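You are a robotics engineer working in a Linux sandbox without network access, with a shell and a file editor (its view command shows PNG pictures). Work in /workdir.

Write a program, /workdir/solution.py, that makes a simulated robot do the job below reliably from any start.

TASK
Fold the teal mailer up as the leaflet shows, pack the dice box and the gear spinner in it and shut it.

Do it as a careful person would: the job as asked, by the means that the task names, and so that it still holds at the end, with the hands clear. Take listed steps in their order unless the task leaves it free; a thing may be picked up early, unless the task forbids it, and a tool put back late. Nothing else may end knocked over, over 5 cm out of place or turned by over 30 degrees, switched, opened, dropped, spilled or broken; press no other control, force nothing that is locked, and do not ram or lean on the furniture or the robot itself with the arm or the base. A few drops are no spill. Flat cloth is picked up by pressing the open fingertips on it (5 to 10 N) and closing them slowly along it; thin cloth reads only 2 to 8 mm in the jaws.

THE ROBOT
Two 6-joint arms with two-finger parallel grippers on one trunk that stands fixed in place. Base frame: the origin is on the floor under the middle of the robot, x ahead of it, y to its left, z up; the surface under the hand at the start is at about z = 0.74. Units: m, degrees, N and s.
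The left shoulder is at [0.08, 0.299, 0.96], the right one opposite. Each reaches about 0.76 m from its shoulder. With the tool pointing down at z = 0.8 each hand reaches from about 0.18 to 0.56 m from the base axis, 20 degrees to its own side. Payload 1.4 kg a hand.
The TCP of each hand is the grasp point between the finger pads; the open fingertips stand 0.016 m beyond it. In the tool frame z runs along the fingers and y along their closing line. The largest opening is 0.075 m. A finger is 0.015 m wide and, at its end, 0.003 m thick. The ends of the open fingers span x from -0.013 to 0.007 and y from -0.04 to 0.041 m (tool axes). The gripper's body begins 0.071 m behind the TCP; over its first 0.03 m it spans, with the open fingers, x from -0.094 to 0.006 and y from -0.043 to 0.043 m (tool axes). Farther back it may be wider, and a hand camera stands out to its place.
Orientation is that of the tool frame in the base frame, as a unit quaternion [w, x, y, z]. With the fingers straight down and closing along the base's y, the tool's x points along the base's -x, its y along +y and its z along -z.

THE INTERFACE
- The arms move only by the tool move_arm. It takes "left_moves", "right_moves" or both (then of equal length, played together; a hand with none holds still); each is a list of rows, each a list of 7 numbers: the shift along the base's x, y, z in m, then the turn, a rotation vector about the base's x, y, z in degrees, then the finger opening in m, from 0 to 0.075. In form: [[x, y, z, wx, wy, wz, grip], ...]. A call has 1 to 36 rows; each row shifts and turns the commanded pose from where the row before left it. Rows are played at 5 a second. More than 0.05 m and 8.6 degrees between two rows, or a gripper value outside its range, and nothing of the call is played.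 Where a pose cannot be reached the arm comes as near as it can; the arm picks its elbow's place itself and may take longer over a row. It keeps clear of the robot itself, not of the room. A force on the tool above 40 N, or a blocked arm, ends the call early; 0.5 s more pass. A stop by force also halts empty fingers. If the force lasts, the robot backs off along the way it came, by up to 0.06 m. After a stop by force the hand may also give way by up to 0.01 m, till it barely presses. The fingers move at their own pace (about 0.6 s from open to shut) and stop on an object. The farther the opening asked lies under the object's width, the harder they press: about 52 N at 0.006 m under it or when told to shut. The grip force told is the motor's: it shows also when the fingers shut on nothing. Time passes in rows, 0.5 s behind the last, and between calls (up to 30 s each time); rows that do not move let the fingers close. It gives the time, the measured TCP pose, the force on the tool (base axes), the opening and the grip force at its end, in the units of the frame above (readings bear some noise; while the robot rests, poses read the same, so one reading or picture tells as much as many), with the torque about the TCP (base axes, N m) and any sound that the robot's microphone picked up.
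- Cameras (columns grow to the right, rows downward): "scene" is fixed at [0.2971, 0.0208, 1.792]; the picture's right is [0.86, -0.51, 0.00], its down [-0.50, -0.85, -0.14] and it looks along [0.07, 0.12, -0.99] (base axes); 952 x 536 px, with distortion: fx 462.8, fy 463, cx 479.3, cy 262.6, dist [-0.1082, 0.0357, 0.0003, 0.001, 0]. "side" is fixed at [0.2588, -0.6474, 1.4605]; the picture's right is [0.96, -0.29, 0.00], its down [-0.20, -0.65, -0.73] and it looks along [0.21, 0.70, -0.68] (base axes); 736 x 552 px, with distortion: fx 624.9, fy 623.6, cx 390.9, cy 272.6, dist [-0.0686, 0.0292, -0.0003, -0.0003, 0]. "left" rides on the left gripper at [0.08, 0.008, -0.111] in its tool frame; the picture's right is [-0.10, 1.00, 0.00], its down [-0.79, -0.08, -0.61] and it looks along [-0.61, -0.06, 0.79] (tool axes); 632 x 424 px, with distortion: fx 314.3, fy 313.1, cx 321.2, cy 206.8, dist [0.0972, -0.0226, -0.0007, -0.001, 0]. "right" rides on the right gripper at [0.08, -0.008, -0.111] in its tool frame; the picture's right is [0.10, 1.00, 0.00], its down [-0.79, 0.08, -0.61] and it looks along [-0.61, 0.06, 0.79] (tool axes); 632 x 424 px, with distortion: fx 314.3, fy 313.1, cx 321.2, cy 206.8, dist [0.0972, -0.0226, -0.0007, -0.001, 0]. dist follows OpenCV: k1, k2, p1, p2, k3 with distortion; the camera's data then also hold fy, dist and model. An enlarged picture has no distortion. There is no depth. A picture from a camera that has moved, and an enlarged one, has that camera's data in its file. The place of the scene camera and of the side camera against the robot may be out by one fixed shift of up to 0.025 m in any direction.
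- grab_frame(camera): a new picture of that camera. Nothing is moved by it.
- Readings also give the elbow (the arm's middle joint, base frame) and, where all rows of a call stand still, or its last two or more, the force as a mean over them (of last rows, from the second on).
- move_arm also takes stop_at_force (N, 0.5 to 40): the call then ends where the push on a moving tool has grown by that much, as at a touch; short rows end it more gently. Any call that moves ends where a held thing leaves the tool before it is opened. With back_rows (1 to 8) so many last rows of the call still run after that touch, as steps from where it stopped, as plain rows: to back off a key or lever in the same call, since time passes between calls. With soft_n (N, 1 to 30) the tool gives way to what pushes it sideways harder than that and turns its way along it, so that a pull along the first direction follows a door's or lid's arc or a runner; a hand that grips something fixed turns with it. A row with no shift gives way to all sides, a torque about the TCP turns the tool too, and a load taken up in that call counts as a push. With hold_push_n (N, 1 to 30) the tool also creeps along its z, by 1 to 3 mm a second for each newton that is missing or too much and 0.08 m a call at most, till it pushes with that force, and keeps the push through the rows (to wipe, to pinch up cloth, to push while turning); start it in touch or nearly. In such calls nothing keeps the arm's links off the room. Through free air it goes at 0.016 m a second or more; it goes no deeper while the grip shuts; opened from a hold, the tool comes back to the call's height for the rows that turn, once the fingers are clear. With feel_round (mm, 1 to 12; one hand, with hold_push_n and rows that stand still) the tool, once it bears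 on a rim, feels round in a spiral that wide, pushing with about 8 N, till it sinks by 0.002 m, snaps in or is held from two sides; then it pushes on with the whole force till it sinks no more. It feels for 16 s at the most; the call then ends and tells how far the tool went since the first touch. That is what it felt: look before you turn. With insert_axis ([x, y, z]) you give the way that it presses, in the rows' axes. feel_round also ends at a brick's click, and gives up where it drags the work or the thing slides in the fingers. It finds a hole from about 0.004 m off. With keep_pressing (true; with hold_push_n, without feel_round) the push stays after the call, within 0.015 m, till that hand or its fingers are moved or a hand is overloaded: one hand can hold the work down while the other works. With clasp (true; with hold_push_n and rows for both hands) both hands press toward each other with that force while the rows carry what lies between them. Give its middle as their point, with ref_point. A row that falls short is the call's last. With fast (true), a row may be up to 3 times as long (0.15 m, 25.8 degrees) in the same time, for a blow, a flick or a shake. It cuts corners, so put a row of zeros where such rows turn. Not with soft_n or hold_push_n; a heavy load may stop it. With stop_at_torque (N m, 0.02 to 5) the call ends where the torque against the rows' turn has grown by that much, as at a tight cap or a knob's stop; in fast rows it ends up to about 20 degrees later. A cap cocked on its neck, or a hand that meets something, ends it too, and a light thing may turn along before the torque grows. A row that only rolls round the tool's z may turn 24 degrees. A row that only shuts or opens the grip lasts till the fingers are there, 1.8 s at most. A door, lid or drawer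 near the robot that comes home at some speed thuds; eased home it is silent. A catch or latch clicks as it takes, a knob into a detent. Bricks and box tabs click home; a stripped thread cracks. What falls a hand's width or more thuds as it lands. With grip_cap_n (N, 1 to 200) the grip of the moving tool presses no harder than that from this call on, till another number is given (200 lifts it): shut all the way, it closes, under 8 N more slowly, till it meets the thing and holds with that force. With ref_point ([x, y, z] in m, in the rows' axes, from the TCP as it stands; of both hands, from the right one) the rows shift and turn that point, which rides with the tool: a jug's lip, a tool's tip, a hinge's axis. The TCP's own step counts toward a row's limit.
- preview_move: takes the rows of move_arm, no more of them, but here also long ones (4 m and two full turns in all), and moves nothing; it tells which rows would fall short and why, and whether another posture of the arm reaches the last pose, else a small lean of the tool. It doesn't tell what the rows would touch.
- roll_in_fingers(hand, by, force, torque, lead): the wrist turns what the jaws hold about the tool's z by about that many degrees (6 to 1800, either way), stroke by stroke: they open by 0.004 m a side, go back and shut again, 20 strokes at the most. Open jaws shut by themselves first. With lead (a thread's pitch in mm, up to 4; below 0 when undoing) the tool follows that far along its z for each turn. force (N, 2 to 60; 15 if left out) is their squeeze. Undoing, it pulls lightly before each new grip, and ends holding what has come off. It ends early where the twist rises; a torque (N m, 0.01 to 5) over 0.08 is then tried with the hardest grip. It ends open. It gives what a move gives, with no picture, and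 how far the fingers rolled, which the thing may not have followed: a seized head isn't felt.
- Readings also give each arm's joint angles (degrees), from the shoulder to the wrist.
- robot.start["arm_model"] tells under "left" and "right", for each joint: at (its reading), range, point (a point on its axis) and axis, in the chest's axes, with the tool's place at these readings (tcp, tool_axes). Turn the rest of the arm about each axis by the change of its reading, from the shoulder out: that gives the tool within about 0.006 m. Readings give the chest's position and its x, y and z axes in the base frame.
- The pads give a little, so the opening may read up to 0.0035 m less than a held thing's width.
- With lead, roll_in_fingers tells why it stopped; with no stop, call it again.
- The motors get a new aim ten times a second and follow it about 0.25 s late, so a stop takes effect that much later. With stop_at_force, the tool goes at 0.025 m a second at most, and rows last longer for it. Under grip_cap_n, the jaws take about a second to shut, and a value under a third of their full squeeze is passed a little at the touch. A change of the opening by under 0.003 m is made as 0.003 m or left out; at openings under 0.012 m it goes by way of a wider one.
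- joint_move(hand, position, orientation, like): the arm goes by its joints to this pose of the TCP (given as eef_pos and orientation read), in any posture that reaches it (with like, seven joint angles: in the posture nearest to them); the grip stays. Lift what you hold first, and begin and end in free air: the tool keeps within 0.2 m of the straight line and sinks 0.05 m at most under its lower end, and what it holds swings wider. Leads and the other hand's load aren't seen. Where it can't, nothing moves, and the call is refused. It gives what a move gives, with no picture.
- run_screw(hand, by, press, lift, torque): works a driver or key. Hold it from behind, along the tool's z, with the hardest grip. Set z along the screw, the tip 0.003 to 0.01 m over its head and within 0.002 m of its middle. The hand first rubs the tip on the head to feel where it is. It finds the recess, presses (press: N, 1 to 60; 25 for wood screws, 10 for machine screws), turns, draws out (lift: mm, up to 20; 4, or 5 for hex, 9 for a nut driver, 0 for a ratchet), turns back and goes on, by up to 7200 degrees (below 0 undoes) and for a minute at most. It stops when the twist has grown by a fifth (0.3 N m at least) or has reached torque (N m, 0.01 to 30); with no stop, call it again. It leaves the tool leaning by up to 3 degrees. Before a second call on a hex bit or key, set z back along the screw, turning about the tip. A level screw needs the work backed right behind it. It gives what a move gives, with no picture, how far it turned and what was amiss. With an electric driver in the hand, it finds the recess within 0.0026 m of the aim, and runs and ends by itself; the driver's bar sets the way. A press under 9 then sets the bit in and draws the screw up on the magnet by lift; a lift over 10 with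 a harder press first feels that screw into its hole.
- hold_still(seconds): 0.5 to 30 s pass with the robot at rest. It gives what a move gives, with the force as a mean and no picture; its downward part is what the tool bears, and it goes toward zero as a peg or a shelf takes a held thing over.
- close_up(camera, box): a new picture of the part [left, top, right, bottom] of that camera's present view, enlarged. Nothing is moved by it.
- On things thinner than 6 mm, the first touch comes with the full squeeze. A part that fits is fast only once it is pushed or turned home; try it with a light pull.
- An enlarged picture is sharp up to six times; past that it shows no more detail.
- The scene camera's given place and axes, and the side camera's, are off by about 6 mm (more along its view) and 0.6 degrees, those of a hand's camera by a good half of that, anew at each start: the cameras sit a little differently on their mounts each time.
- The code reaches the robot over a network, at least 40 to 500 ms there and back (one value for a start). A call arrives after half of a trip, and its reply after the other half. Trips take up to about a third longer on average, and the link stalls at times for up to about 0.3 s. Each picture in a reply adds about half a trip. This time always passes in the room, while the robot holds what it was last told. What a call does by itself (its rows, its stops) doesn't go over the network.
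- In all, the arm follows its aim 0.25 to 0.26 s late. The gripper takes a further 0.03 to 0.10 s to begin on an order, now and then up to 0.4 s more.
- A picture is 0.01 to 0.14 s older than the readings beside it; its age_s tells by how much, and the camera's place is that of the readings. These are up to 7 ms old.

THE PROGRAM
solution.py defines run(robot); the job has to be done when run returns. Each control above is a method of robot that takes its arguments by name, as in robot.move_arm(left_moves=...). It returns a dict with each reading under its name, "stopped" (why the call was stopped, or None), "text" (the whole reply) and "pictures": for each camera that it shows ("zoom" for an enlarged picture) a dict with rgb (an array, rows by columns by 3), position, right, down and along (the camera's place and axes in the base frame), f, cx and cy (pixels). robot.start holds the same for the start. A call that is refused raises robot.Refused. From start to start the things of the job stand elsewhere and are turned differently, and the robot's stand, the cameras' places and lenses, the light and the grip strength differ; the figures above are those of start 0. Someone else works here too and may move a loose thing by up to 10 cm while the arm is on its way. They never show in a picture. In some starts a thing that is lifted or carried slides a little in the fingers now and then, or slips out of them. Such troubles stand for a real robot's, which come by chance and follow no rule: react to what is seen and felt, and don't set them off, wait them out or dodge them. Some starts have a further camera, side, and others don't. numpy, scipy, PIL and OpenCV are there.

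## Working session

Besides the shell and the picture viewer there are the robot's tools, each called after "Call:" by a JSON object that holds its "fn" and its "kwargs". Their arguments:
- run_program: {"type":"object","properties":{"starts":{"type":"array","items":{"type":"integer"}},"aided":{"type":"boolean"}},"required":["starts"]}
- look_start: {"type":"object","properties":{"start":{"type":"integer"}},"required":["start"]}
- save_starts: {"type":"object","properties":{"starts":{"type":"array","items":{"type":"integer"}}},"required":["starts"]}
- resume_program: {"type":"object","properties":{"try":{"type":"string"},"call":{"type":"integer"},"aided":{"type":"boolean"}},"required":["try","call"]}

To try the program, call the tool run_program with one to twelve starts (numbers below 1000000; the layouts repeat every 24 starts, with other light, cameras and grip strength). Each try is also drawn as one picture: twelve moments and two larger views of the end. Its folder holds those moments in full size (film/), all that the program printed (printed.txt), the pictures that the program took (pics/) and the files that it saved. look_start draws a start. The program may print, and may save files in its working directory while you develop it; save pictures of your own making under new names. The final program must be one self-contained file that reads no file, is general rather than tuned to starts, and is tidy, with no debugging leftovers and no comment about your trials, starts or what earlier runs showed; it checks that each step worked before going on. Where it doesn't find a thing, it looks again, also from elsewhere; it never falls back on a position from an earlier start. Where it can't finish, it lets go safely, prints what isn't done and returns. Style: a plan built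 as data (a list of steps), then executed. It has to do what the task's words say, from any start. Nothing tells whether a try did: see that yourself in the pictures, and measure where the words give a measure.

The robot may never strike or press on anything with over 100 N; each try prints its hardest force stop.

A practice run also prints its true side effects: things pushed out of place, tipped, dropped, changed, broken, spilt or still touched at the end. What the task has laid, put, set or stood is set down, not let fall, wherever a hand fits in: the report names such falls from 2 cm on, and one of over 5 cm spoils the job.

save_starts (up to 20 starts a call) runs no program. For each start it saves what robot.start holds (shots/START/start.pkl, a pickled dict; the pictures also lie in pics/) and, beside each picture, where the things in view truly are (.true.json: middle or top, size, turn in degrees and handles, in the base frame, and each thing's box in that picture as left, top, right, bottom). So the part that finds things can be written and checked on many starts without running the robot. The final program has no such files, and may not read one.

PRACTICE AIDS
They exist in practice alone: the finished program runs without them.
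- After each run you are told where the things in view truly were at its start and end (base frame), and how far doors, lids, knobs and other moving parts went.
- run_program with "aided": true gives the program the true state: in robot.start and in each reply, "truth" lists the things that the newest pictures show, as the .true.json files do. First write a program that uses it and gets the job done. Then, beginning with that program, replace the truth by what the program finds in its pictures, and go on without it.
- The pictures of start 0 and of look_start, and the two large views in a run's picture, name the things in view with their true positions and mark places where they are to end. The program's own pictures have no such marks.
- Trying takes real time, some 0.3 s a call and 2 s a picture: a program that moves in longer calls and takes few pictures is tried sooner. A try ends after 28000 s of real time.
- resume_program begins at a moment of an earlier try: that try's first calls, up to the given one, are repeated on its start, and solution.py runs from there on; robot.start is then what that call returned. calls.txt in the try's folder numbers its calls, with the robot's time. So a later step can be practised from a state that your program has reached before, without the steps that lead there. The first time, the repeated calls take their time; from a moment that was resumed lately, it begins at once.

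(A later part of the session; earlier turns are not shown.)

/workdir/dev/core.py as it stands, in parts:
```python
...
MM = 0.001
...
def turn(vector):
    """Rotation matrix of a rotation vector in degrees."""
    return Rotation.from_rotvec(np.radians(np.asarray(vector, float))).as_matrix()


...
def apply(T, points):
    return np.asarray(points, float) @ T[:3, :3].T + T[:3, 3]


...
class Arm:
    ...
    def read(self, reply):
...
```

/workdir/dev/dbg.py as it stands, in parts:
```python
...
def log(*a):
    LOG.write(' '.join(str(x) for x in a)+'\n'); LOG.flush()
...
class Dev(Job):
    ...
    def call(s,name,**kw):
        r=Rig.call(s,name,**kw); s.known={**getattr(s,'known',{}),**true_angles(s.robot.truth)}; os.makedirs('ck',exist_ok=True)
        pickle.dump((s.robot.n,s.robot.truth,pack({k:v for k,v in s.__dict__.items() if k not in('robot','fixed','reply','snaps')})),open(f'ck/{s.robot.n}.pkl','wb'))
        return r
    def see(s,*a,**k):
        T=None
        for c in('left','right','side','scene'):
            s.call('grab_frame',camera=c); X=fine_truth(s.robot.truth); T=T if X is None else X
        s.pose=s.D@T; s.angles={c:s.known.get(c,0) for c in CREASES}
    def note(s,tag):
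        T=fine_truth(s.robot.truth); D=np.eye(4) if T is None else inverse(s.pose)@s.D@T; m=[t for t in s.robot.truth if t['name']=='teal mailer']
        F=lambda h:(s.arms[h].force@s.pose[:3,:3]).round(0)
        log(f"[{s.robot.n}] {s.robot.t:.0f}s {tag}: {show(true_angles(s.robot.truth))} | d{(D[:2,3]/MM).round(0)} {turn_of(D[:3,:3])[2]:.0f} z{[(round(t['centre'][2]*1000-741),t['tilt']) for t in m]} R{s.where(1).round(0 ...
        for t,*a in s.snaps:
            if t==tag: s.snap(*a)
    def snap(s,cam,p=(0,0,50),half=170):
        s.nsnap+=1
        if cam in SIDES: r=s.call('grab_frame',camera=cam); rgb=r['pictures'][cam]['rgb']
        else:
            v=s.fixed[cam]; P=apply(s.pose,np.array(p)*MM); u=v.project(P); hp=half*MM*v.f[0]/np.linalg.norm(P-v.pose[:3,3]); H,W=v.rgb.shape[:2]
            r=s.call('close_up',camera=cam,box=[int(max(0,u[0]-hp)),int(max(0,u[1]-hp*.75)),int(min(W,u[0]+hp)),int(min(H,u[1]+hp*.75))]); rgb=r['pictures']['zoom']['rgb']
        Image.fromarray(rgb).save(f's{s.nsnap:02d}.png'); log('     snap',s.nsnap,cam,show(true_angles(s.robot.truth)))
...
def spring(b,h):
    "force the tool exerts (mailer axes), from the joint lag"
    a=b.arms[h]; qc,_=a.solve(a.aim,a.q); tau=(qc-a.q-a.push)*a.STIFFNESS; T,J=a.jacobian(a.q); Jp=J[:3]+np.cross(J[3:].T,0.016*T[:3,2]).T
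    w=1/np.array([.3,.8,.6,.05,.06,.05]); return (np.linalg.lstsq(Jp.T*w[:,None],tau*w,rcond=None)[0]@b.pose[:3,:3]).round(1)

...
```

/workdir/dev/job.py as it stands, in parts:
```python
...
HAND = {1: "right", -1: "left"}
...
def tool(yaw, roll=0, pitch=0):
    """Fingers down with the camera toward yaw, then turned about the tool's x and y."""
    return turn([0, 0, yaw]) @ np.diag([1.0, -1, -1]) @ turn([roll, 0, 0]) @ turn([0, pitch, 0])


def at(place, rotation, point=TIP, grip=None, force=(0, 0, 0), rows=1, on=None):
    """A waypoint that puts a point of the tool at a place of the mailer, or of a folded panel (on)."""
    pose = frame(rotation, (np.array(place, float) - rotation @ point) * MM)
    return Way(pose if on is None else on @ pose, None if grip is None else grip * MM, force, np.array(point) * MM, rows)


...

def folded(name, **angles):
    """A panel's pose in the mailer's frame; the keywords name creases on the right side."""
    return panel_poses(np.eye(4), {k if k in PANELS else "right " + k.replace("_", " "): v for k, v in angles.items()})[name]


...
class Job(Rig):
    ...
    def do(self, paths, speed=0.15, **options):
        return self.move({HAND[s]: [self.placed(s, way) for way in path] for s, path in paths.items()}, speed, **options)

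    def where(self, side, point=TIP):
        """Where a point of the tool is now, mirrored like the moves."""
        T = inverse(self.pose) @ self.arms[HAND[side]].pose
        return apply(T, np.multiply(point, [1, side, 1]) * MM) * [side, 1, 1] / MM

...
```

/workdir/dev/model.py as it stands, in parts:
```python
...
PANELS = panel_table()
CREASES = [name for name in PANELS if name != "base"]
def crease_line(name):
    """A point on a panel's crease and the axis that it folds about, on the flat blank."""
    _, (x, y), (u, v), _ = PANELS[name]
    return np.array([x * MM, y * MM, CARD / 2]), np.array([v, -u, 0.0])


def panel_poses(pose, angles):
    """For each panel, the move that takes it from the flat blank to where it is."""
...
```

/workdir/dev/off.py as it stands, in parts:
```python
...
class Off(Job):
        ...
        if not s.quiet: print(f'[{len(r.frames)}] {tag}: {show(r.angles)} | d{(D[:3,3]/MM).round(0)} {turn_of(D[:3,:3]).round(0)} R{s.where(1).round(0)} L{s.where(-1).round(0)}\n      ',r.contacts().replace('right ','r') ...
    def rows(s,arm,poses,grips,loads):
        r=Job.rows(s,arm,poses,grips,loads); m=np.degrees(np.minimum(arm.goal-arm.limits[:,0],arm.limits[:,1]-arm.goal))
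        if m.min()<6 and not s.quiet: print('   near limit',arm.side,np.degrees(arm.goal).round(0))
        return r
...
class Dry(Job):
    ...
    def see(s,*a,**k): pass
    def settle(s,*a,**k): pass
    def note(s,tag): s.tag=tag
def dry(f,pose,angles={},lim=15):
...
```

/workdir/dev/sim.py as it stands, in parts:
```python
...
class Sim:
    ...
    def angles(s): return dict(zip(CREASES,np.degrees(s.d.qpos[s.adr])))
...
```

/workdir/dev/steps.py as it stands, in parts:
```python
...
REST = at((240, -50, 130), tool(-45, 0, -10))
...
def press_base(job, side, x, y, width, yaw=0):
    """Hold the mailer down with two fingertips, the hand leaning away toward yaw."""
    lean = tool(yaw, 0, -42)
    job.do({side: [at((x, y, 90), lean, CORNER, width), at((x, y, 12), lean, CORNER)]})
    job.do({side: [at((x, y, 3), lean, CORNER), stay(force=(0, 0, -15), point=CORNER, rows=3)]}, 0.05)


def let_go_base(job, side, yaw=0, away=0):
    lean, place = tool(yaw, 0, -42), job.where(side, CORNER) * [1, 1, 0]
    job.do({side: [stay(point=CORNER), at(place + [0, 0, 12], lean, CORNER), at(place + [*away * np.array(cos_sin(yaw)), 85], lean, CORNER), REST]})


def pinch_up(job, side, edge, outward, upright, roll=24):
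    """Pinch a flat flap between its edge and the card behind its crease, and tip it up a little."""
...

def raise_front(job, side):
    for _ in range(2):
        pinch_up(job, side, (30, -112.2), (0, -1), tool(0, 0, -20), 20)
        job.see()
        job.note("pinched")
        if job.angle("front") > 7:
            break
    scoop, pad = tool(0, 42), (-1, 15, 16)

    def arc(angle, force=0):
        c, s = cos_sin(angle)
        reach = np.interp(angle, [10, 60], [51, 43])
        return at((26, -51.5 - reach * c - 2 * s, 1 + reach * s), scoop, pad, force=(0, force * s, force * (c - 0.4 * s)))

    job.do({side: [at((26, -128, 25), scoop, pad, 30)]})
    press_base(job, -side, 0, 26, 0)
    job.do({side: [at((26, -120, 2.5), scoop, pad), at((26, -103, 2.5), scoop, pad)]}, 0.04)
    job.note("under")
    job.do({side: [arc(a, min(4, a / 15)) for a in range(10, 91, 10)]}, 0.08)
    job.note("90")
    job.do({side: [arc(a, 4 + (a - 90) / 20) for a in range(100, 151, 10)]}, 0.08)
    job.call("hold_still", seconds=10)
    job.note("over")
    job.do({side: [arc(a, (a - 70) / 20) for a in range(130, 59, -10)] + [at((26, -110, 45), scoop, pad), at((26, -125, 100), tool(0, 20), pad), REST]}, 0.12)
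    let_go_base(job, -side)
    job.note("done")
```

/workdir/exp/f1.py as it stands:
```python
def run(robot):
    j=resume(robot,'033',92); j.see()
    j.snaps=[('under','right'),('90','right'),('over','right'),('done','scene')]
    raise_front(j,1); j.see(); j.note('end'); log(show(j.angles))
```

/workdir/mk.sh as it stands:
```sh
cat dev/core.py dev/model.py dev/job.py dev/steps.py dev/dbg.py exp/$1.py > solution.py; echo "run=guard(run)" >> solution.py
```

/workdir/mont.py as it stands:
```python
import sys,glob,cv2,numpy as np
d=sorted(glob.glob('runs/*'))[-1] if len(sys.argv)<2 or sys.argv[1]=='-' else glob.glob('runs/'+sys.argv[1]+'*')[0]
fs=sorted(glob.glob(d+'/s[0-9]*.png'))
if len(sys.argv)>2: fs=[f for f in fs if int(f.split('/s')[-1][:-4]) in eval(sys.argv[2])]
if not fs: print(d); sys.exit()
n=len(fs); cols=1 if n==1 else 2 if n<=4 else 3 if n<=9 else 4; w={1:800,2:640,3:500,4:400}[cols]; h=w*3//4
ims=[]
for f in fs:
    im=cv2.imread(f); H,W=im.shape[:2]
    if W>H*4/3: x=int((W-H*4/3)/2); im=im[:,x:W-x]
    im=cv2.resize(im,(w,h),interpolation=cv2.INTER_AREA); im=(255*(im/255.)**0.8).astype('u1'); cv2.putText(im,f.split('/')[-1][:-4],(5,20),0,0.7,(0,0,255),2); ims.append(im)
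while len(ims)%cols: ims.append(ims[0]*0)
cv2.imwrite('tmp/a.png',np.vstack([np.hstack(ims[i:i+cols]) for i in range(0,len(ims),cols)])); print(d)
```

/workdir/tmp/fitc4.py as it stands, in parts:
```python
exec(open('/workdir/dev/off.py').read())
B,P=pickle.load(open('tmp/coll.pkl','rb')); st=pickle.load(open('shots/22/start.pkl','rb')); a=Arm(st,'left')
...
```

View /workdir/tmp/a.png

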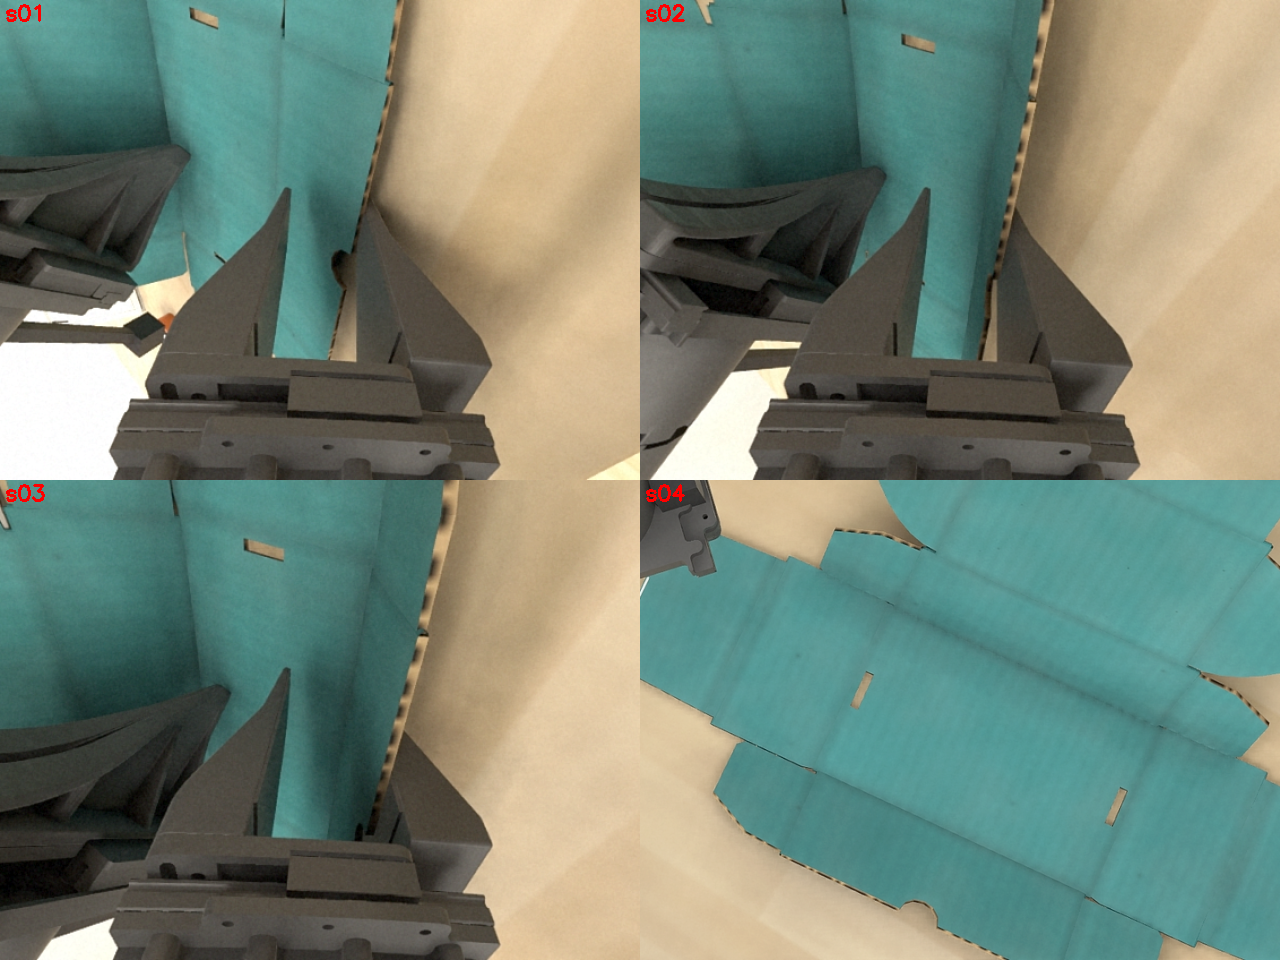

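```bash
cd /workdir && python3 - <<'E'
s=open('dev/job.py').read()
s+='''
    def panel(self, side, name, **angles):
        """A panel's pose as last seen, or with other crease angles, mirrored like the moves."""
        seen = {crease: self.angle(crease.replace("right ", ""), side) for crease in CREASES if "left" not in crease}
        return folded(name, **{**seen, **angles})
'''
s=s.replace('''    return panel_poses(np.eye(4), {k if k in PANELS else "right " + k.replace("_", " "): v for k, v in angles.items()})[name]''','''    return panel_poses(np.eye(4), {full(k): v for k, v in angles.items()})[full(name)]''')
s=s.replace('''def folded(name''','''def full(name):
    return name if name in PANELS else "right " + name.replace("_", " ")


def folded(name''')
open('dev/job.py','w').write(s)
s=open('dev/steps.py').read()
s=s[:s.index('def raise_front')]+'''class Push:
    """A fingertip that turns a flap about its crease, pushing square to it with as much force as it takes."""

    def __init__(self, job, side, name, spot, rotation, point, **angles):
        self.job, self.side, self.point, self.force = job, side, point, 2.0
        self.rotation = rotation if callable(rotation) else lambda angle: rotation
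        flat = job.panel(side, name, **{**angles, name.replace(" ", "_"): 0})
        hinge, axis = crease_line(full(name))
        self.axis, self.normal = flat[:3, :3] @ axis, flat[:3, 2]
        spot = np.multiply([*spot, 0], MM)
        hinge = hinge + axis * (axis @ (spot - hinge))
        self.hinge, self.lever = apply(flat, hinge) / MM, flat[:3, :3] @ (spot - hinge) / MM

    def way(self, angle, force=0):
        place = self.hinge + turn(self.axis * angle) @ self.lever
        return at(place, self.rotation(angle), self.point, force=force * turn(self.axis * (angle - 12)) @ self.normal)

    def felt(self):
        """The flap's angle, from where the fingertip is."""
        arm = self.job.where(self.side, self.point) - self.hinge
        return (np.degrees(np.arctan2(np.cross(self.lever, arm) @ self.axis, self.lever @ arm)) + 90) % 360 - 90

    def to(self, end, most=9, step=18):
        angle = self.felt()
        for _ in range(int((end - angle) / step) + 5):
            goal = min(angle + step, end)
            self.job.do({self.side: [self.way((angle + goal) / 2, self.force), self.way(goal, self.force)]}, 0.08)
            before, angle = angle, self.felt()
            self.job.trace(self, goal, angle)
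            if angle > end - 3 or (self.force >= most and angle < before + 2):
                break
            self.force = float(np.clip(self.force + 0.15 * (goal - angle), 1, most))
        return angle

    def ease(self, end):
        """The ways that let the flap spring back slowly."""
        start = self.felt()
        return [self.way(start + t * (end - start), self.force * max(0, 1 - 1.3 * t)) for t in np.linspace(0.2, 1, 5)]


def raise_front(job, side):
    for _ in range(3):
        if job.angle("front") > 7:
            break
        pinch_up(job, side, (30, -112.2), (0, -1), tool(0, 0, -20), 20)
        job.see()
        job.note("pinched")
    scoop, pad = tool(0, 42), (-1, 15, 16)
    job.do({side: [at((26, -128, 25), scoop, pad, 30)]})
    press_base(job, -side, 0, 26, 0)
    job.do({side: [at((26, -120, 2.5), scoop, pad), at((26, -102, 2.5), scoop, pad)]}, 0.04)
    job.note("under")
    push = Push(job, side, "front", (26, -99), scoop, pad)
    push.to(148)
    job.call("hold_still", seconds=10)
    job.note("over")
    job.do({side: push.ease(60) + [at((26, -110, 45), scoop, pad), at((26, -125, 100), tool(0, 20), pad), REST]}, 0.12)
    let_go_base(job, -side)
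    job.note("done")
'''
open('dev/steps.py','w').write(s)
s=open('dev/dbg.py').read()
s=s.replace("    def snap(s,","""    def trace(s,p,goal,angle):
        v=s.where(p.side,p.point)-p.hinge; log(f'     push {goal:.0f}>{angle:.0f} f{p.force:.1f} r{np.linalg.norm(np.cross(v,p.axis)):.0f} ax{v@p.axis:.0f} {spring(s,HAND[p.side])}')
    def snap(s,""")
open('dev/dbg.py','w').write(s)
s=open('dev/off.py').read()
s=s.replace("    def rows(s,arm,poses","""    def trace(s,p,goal,angle):
        v=s.where(p.side,p.point)-p.hinge
        if not s.quiet: print(f'{goal:.0f}>{angle:.0f} f{p.force:.1f} r{np.linalg.norm(np.cross(v,p.axis)):.0f}',end='; ')
    def rows(s,arm,poses""").replace("    def settle(s,*a,**k): pass","    def settle(s,*a,**k): pass\n    def trace(s,*a): pass")
open('dev/off.py','w').write(s)
E
cat > tmp/s2.py <<'E'
exec(open('/workdir/dev/off.py').read())
j=start(pose=(.44,0,-90),angles={'front':9,'back':72,'lid':-3},mu=.6,stiff=1.3); raise_front(j,1)
E
python3 tmp/s2.py; sed -i "s/'033',92/'034',114/; s/('under','right'),('90','right'),//" exp/f1.py; sh mk.sh f1
```

```text
[42] under: front=9 back=71 lid=-3 | d[ 0.  0. -0.] [-0. -0. -0.] R[ 26. -94.  12.] L[-6. 24.  7.]
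       L.m0~base:9.3 L.p0~base:6.6 R.p0~front:2.0 R.p0~table:2.1
20>18 f2.0 r52; 36>34 f2.4 r51; 52>51 f2.6 r50; 69>66 f2.9 r49; 84>82 f3.3 r49; 100>98 f3.6 r49; 116>114 f3.8 r49; 132>130 f4.1 r50; 148>137 f4.5 r49; 148>139 f6.1 r49; 148>139 f7.5 r49; 148>140 f8.8 r49; 148>141 f9.0 r48; [157] over: front=140 back=70 lid=-2 lfe=-4 rfe=-4 | d[ 0.  3. -0.] [-0. -0.  0.] R[25. -3. 42.] L[-6. 28.  7.]
       L.m0~base:10.4 L.p0~base:11.5 L.plate~R.m1:9.4 R.p0~front:10.9 base~lfront ear:18.0 base~rfront ear:18.0 lfront ear~louter:5.3 rfront ear~router:5.3
[198] done: front=74 back=70 lid=-2 lfe=-4 rfe=-4 | d[ 0.  3. -0.] [-0. -0.  0.] R[242. -50. 130.] L[242. -50. 130.]
       L.m0~base:6.1 L.p0~base:10.2 R.p0~front:4.8
```

Call:
{"fn": "resume_program", "kwargs": {"try": "034_start22", "call": 114, "aided": true}}

```text
start 22: the program ran to its end; ended at 226 s after 30 calls; force stops 0; side effects: order box is still touched; order box front is still touched; picture: runs/035_start22/film.png
truly, at the start (base frame, m): teal mailer middle [0.38, 0.037, 0.741], turned -85.0 degrees; dice box middle [0.351, -0.26, 0.749], turned 95.0 degrees; teal mailer inside top [0.384, 0.037, 0.743], turned -85.0 degrees; gear spinner middle [0.537, 0.261, 0.748], turned 26.0 degrees; teal mailer right inner wall middle [0.397, -0.143, 0.741], turned to -0.0 degrees (shut 90.0, open 0.0); teal mailer right wall top middle [0.394, -0.11, 0.741], turned to -0.0 degrees (shut 90.0, open 0.0); teal mailer right outer wall middle [0.391, -0.076, 0.741], turned to -0.0 degrees (shut 90.0, open 0.0); teal mailer right front ear middle [0.309, -0.072, 0.741], turned to -0.0 degrees (shut 90.0, open 0.0); teal mailer right back ear middle [0.47, -0.058, 0.741], turned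 to 0.0 degrees (shut 90.0, open 0.0); teal mailer front wall middle [0.299, 0.03, 0.741], turned to 0.0 degrees (shut 90.0, open 0.0); teal mailer right lid wing middle [0.551, -0.042, 0.741], turned to 0.0 degrees (shut 90.0, open 0.0); teal mailer back wall middle [0.462, 0.045, 0.741], turned to -0.0 degrees (shut 90.0, open 0.0); teal mailer lid middle [0.542, 0.052, 0.741], turned to -0.0 degrees (shut 90.0, open 0.0); teal mailer left inner wall middle [0.364, 0.217, 0.741], turned to -0.0 degrees (shut 90.0, open 0.0); teal mailer left front ear middle [0.291, 0.132, 0.741], turned to -0.0 degrees (shut 90.0, open 0.0); teal mailer left outer wall middle [0.37, 0.151, 0.741], turned to -0.0 degrees (shut 90.0, open 0.0)
truly, at the end (base frame, m): teal mailer middle [0.453, -0.007, 0.741], turned -86.0 degrees; dice box middle [0.351, -0.275, 0.749], turned 90.0 degrees; teal mailer inside top [0.457, -0.007, 0.743], turned -86.0 degrees; gear spinner middle [0.537, 0.261, 0.748], turned 26.0 degrees; teal mailer back wall middle [0.514, -0.003, 0.771], turned to 71.2 degrees (shut 90.0, open 0.0); teal mailer front wall middle [0.423, -0.009, 0.762], turned to 136.2 degrees (shut 90.0, open 0.0); teal mailer right front ear middle [0.428, -0.112, 0.763], turned to -3.8 degrees (shut 90.0, open 0.0); teal mailer left back ear middle [0.507, 0.099, 0.769], turned to -0.9 degrees (shut 90.0, open 0.0); teal mailer right outer wall middle [0.46, -0.121, 0.741], turned to 0.0 degrees (shut 90.0, open 0.0); teal mailer lid middle [0.546, -0.001, 0.844], turned to -7.6 degrees (shut 90.0, open 0.0); teal mailer right back ear middle [0.521, -0.105, 0.769], turned to -0.9 degrees (shut 90.0, open 0.0); teal mailer left outer wall middle [0.445, 0.107, 0.742], turned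 to 0.0 degrees (shut 90.0, open 0.0); teal mailer left front ear middle [0.414, 0.093, 0.763], turned to -3.8 degrees (shut 90.0, open 0.0); teal mailer right wall top middle [0.463, -0.155, 0.742], turned to 0.2 degrees (shut 90.0, open 0.0); teal mailer right lid wing middle [0.55, -0.095, 0.845], turned to 6.0 degrees (shut 90.0, open 0.0); teal mailer left lid wing middle [0.54, 0.093, 0.844], turned to 0.0 degrees (shut 90.0, open 0.0)
truly, parts that move: teal mailer right inner wall turns from 90 (shut) to 0 (open) degrees: -0 at the start, -0 to 0.1 on the way, 0.1 at the end; teal mailer right wall top turns from 90 (shut) to 0 (open) degrees: -0 at the start, -0 to 0.2 on the way, 0.2 at the end; teal mailer right outer wall turns from 90 (shut) to 0 (open) degrees: -0 at the start, -0 to 0.7 on the way, 0 at the end; teal mailer right front ear turns from 90 (shut) to 0 (open) degrees: -0 at the start, -3.8 to 1.3 on the way, -3.8 at the end; teal mailer right back ear turns from 90 (shut) to 0 (open) degrees: 0 at the start, -0.9 to 0 on the way, -0.9 at the end; teal mailer front wall turns from 90 (shut) to 0 (open) degrees: 0 at the start, 0 to 136.5 on the way, 136.2 at the end; teal mailer right lid wing turns from 90 (shut) to 0 (open) degrees: 0 at the start, 0 to 6 on the way, 6 at the end; teal mailer back wall turns from 90 (shut) to 0 (open) degrees: -0 at the start, -0 to 75.4 on the way, 71.2 at the end
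```

```bash
cd /workdir && d=$(python3 mont.py) && cut -c1-200 $d/log.txt
```

```text
[122] 200s under: back=71 front=10 lid=-8 rw=6 | d[0. 0.] -0 z[(0, 0)] R[ 25. -95.  11.] [ 0. -3.  1.] w30 L[-6. 28.  6.] [-0.  2. 16.] w0
     push 20>13 f2.0 r51 ax1 [ 0.8  2.  -0. ]
     push 31>24 f3.0 r50 ax2 [1.1 2.1 1.2]
     push 42>42 f4.0 r48 ax2 [0.6 2.5 2.2]
     push 60>61 f4.1 r48 ax2 [0.6 2.6 2. ]
     push 79>80 f3.9 r48 ax2 [0.8 2.7 1.2]
     push 98>97 f3.8 r47 ax2 [0.7 3.3 0. ]
     push 115>117 f3.8 r49 ax1 [ 0.3  2.5 -0.3]
     push 135>135 f3.6 r48 ax1 [ 0.5  1.7 -1.4]
   !! 131 move_arm  right hand out of reach, approached as far as the arm can: row 1 (row 1: the arm would meet the other arm; short by 0.005 m and 0.0 degrees)
     push 148>137 f3.5 r48 ax-0 [-0.  -0.1  0.1]
   !! 132 move_arm  right hand out of reach, approached as far as the arm can: row 1 (row 1: the arm would meet the other arm; short by 0.013 m and 2.0 degrees)
     push 148>137 f5.2 r49 ax0 [ 0.  -0.3  0.4]
   !! 133 move_arm  right hand out of reach, approached as far as the arm can: row 1 (row 1: the arm would meet the other arm; short by 0.015 m and 2.0 degrees)
     push 148>137 f6.8 r49 ax0 [ 0.  -0.3  0.4]
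   !! 134 move_arm  right hand out of reach, approached as far as the arm can: row 1 (row 1: the arm would meet the other arm; short by 0.017 m and 2.0 degrees)
     push 148>137 f8.5 r49 ax0 [ 0.  -0.3  0.4]
   !! 135 move_arm  right hand out of reach, approached as far as the arm can: row 1 (row 1: the arm would meet the other arm; short by 0.018 m and 2.0 degrees)
     push 148>137 f9.0 r49 ax0 [ 0.  -0.2  0.3]
[136] 223s over: back=71 front=136 rfe=-4 lid=-8 lfe=-4 rw=6 | d[0. 0.] 0 z[(0, 0)] R[26. -6. 46.] [ 1. -4.  4.] w30 L[-6. 28.  5.] [ 1.  1. 14.] w0
     snap 1 right back=71 front=136 rfe=-4 lid=-8 lfe=-4 rw=6
   !! 138 move_arm  right hand out of reach, approached as far as the arm can: row 2 (row 2: the arm would meet the other arm; short by 0.017 m and 0.0 degrees)
   !! 139 move_arm  left hand out of reach, approached as far as the arm can: row 2 (row 2: the arm would meet the other arm; short by 0.035 m and 6.0 degrees)
[139] 225s done: back=71 front=136 rfe=-4 lid=-8 lfe=-4 rw=6 | d[0. 0.] 0 z[(0, 0)] R[27. -5. 47.] [ 0. -4. -0.] w30 L[-5. 24.  4.] [-0.  0. 10.] w0
     snap 2 scene back=71 front=136 rfe=-4 lid=-8 lfe=-4 rw=6
[144] 225s end: back=71 front=136 rfe=-4 lid=-8 lfe=-4 rw=6 | d[-0.  0.] 0 z[(0, 0)] R[27. -5. 47.] [ 0. -4. -0.] w30 L[-4. 24.  4.] [-0.  0. 10.] w0
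front=136 back=71 lid=-8 lfe=-4 rfe=-4 rw=6
```

```bash
cd /workdir && ls . dev exp runs | head -120 && cat mk.sh
```

```text
.:
dev
exp
mk.sh
mont.py
pics
runs
shots
solution.py
start0
tmp

dev:
core.py
dbg.py
dbg_old.py
job.py
kin.py
lib0.py
lib1.py
model.py
off.py
sim.py
steps.py
vis0.py

exp:
e1.py
e10.py
e11.py
e2.py
e3.py
e4.py
e5.py
e6.py
e7.py
e8.py
e9.py
f1.py
f2.py
f3.py
f4.py

runs:
003_start12
004_start12
005_start12
006_start12
007_start22
007_start8
008_start22
009_start22
010_start22
011_start22
012_start22
013_start22
014_start22
015_start22
016_start22
017_start22
018_start22
019_start22
020_start22
021_start22
022_start22
023_start22
024_start22
025_start22
026_start22
027_start22
028_start22
029_start22
030_start22
031_start22
032_start22
033_start22
034_start22
035_start22
cat dev/core.py dev/model.py dev/job.py dev/steps.py dev/dbg.py exp/$1.py > solution.py; echo "run=guard(run)" >> solution.py
```

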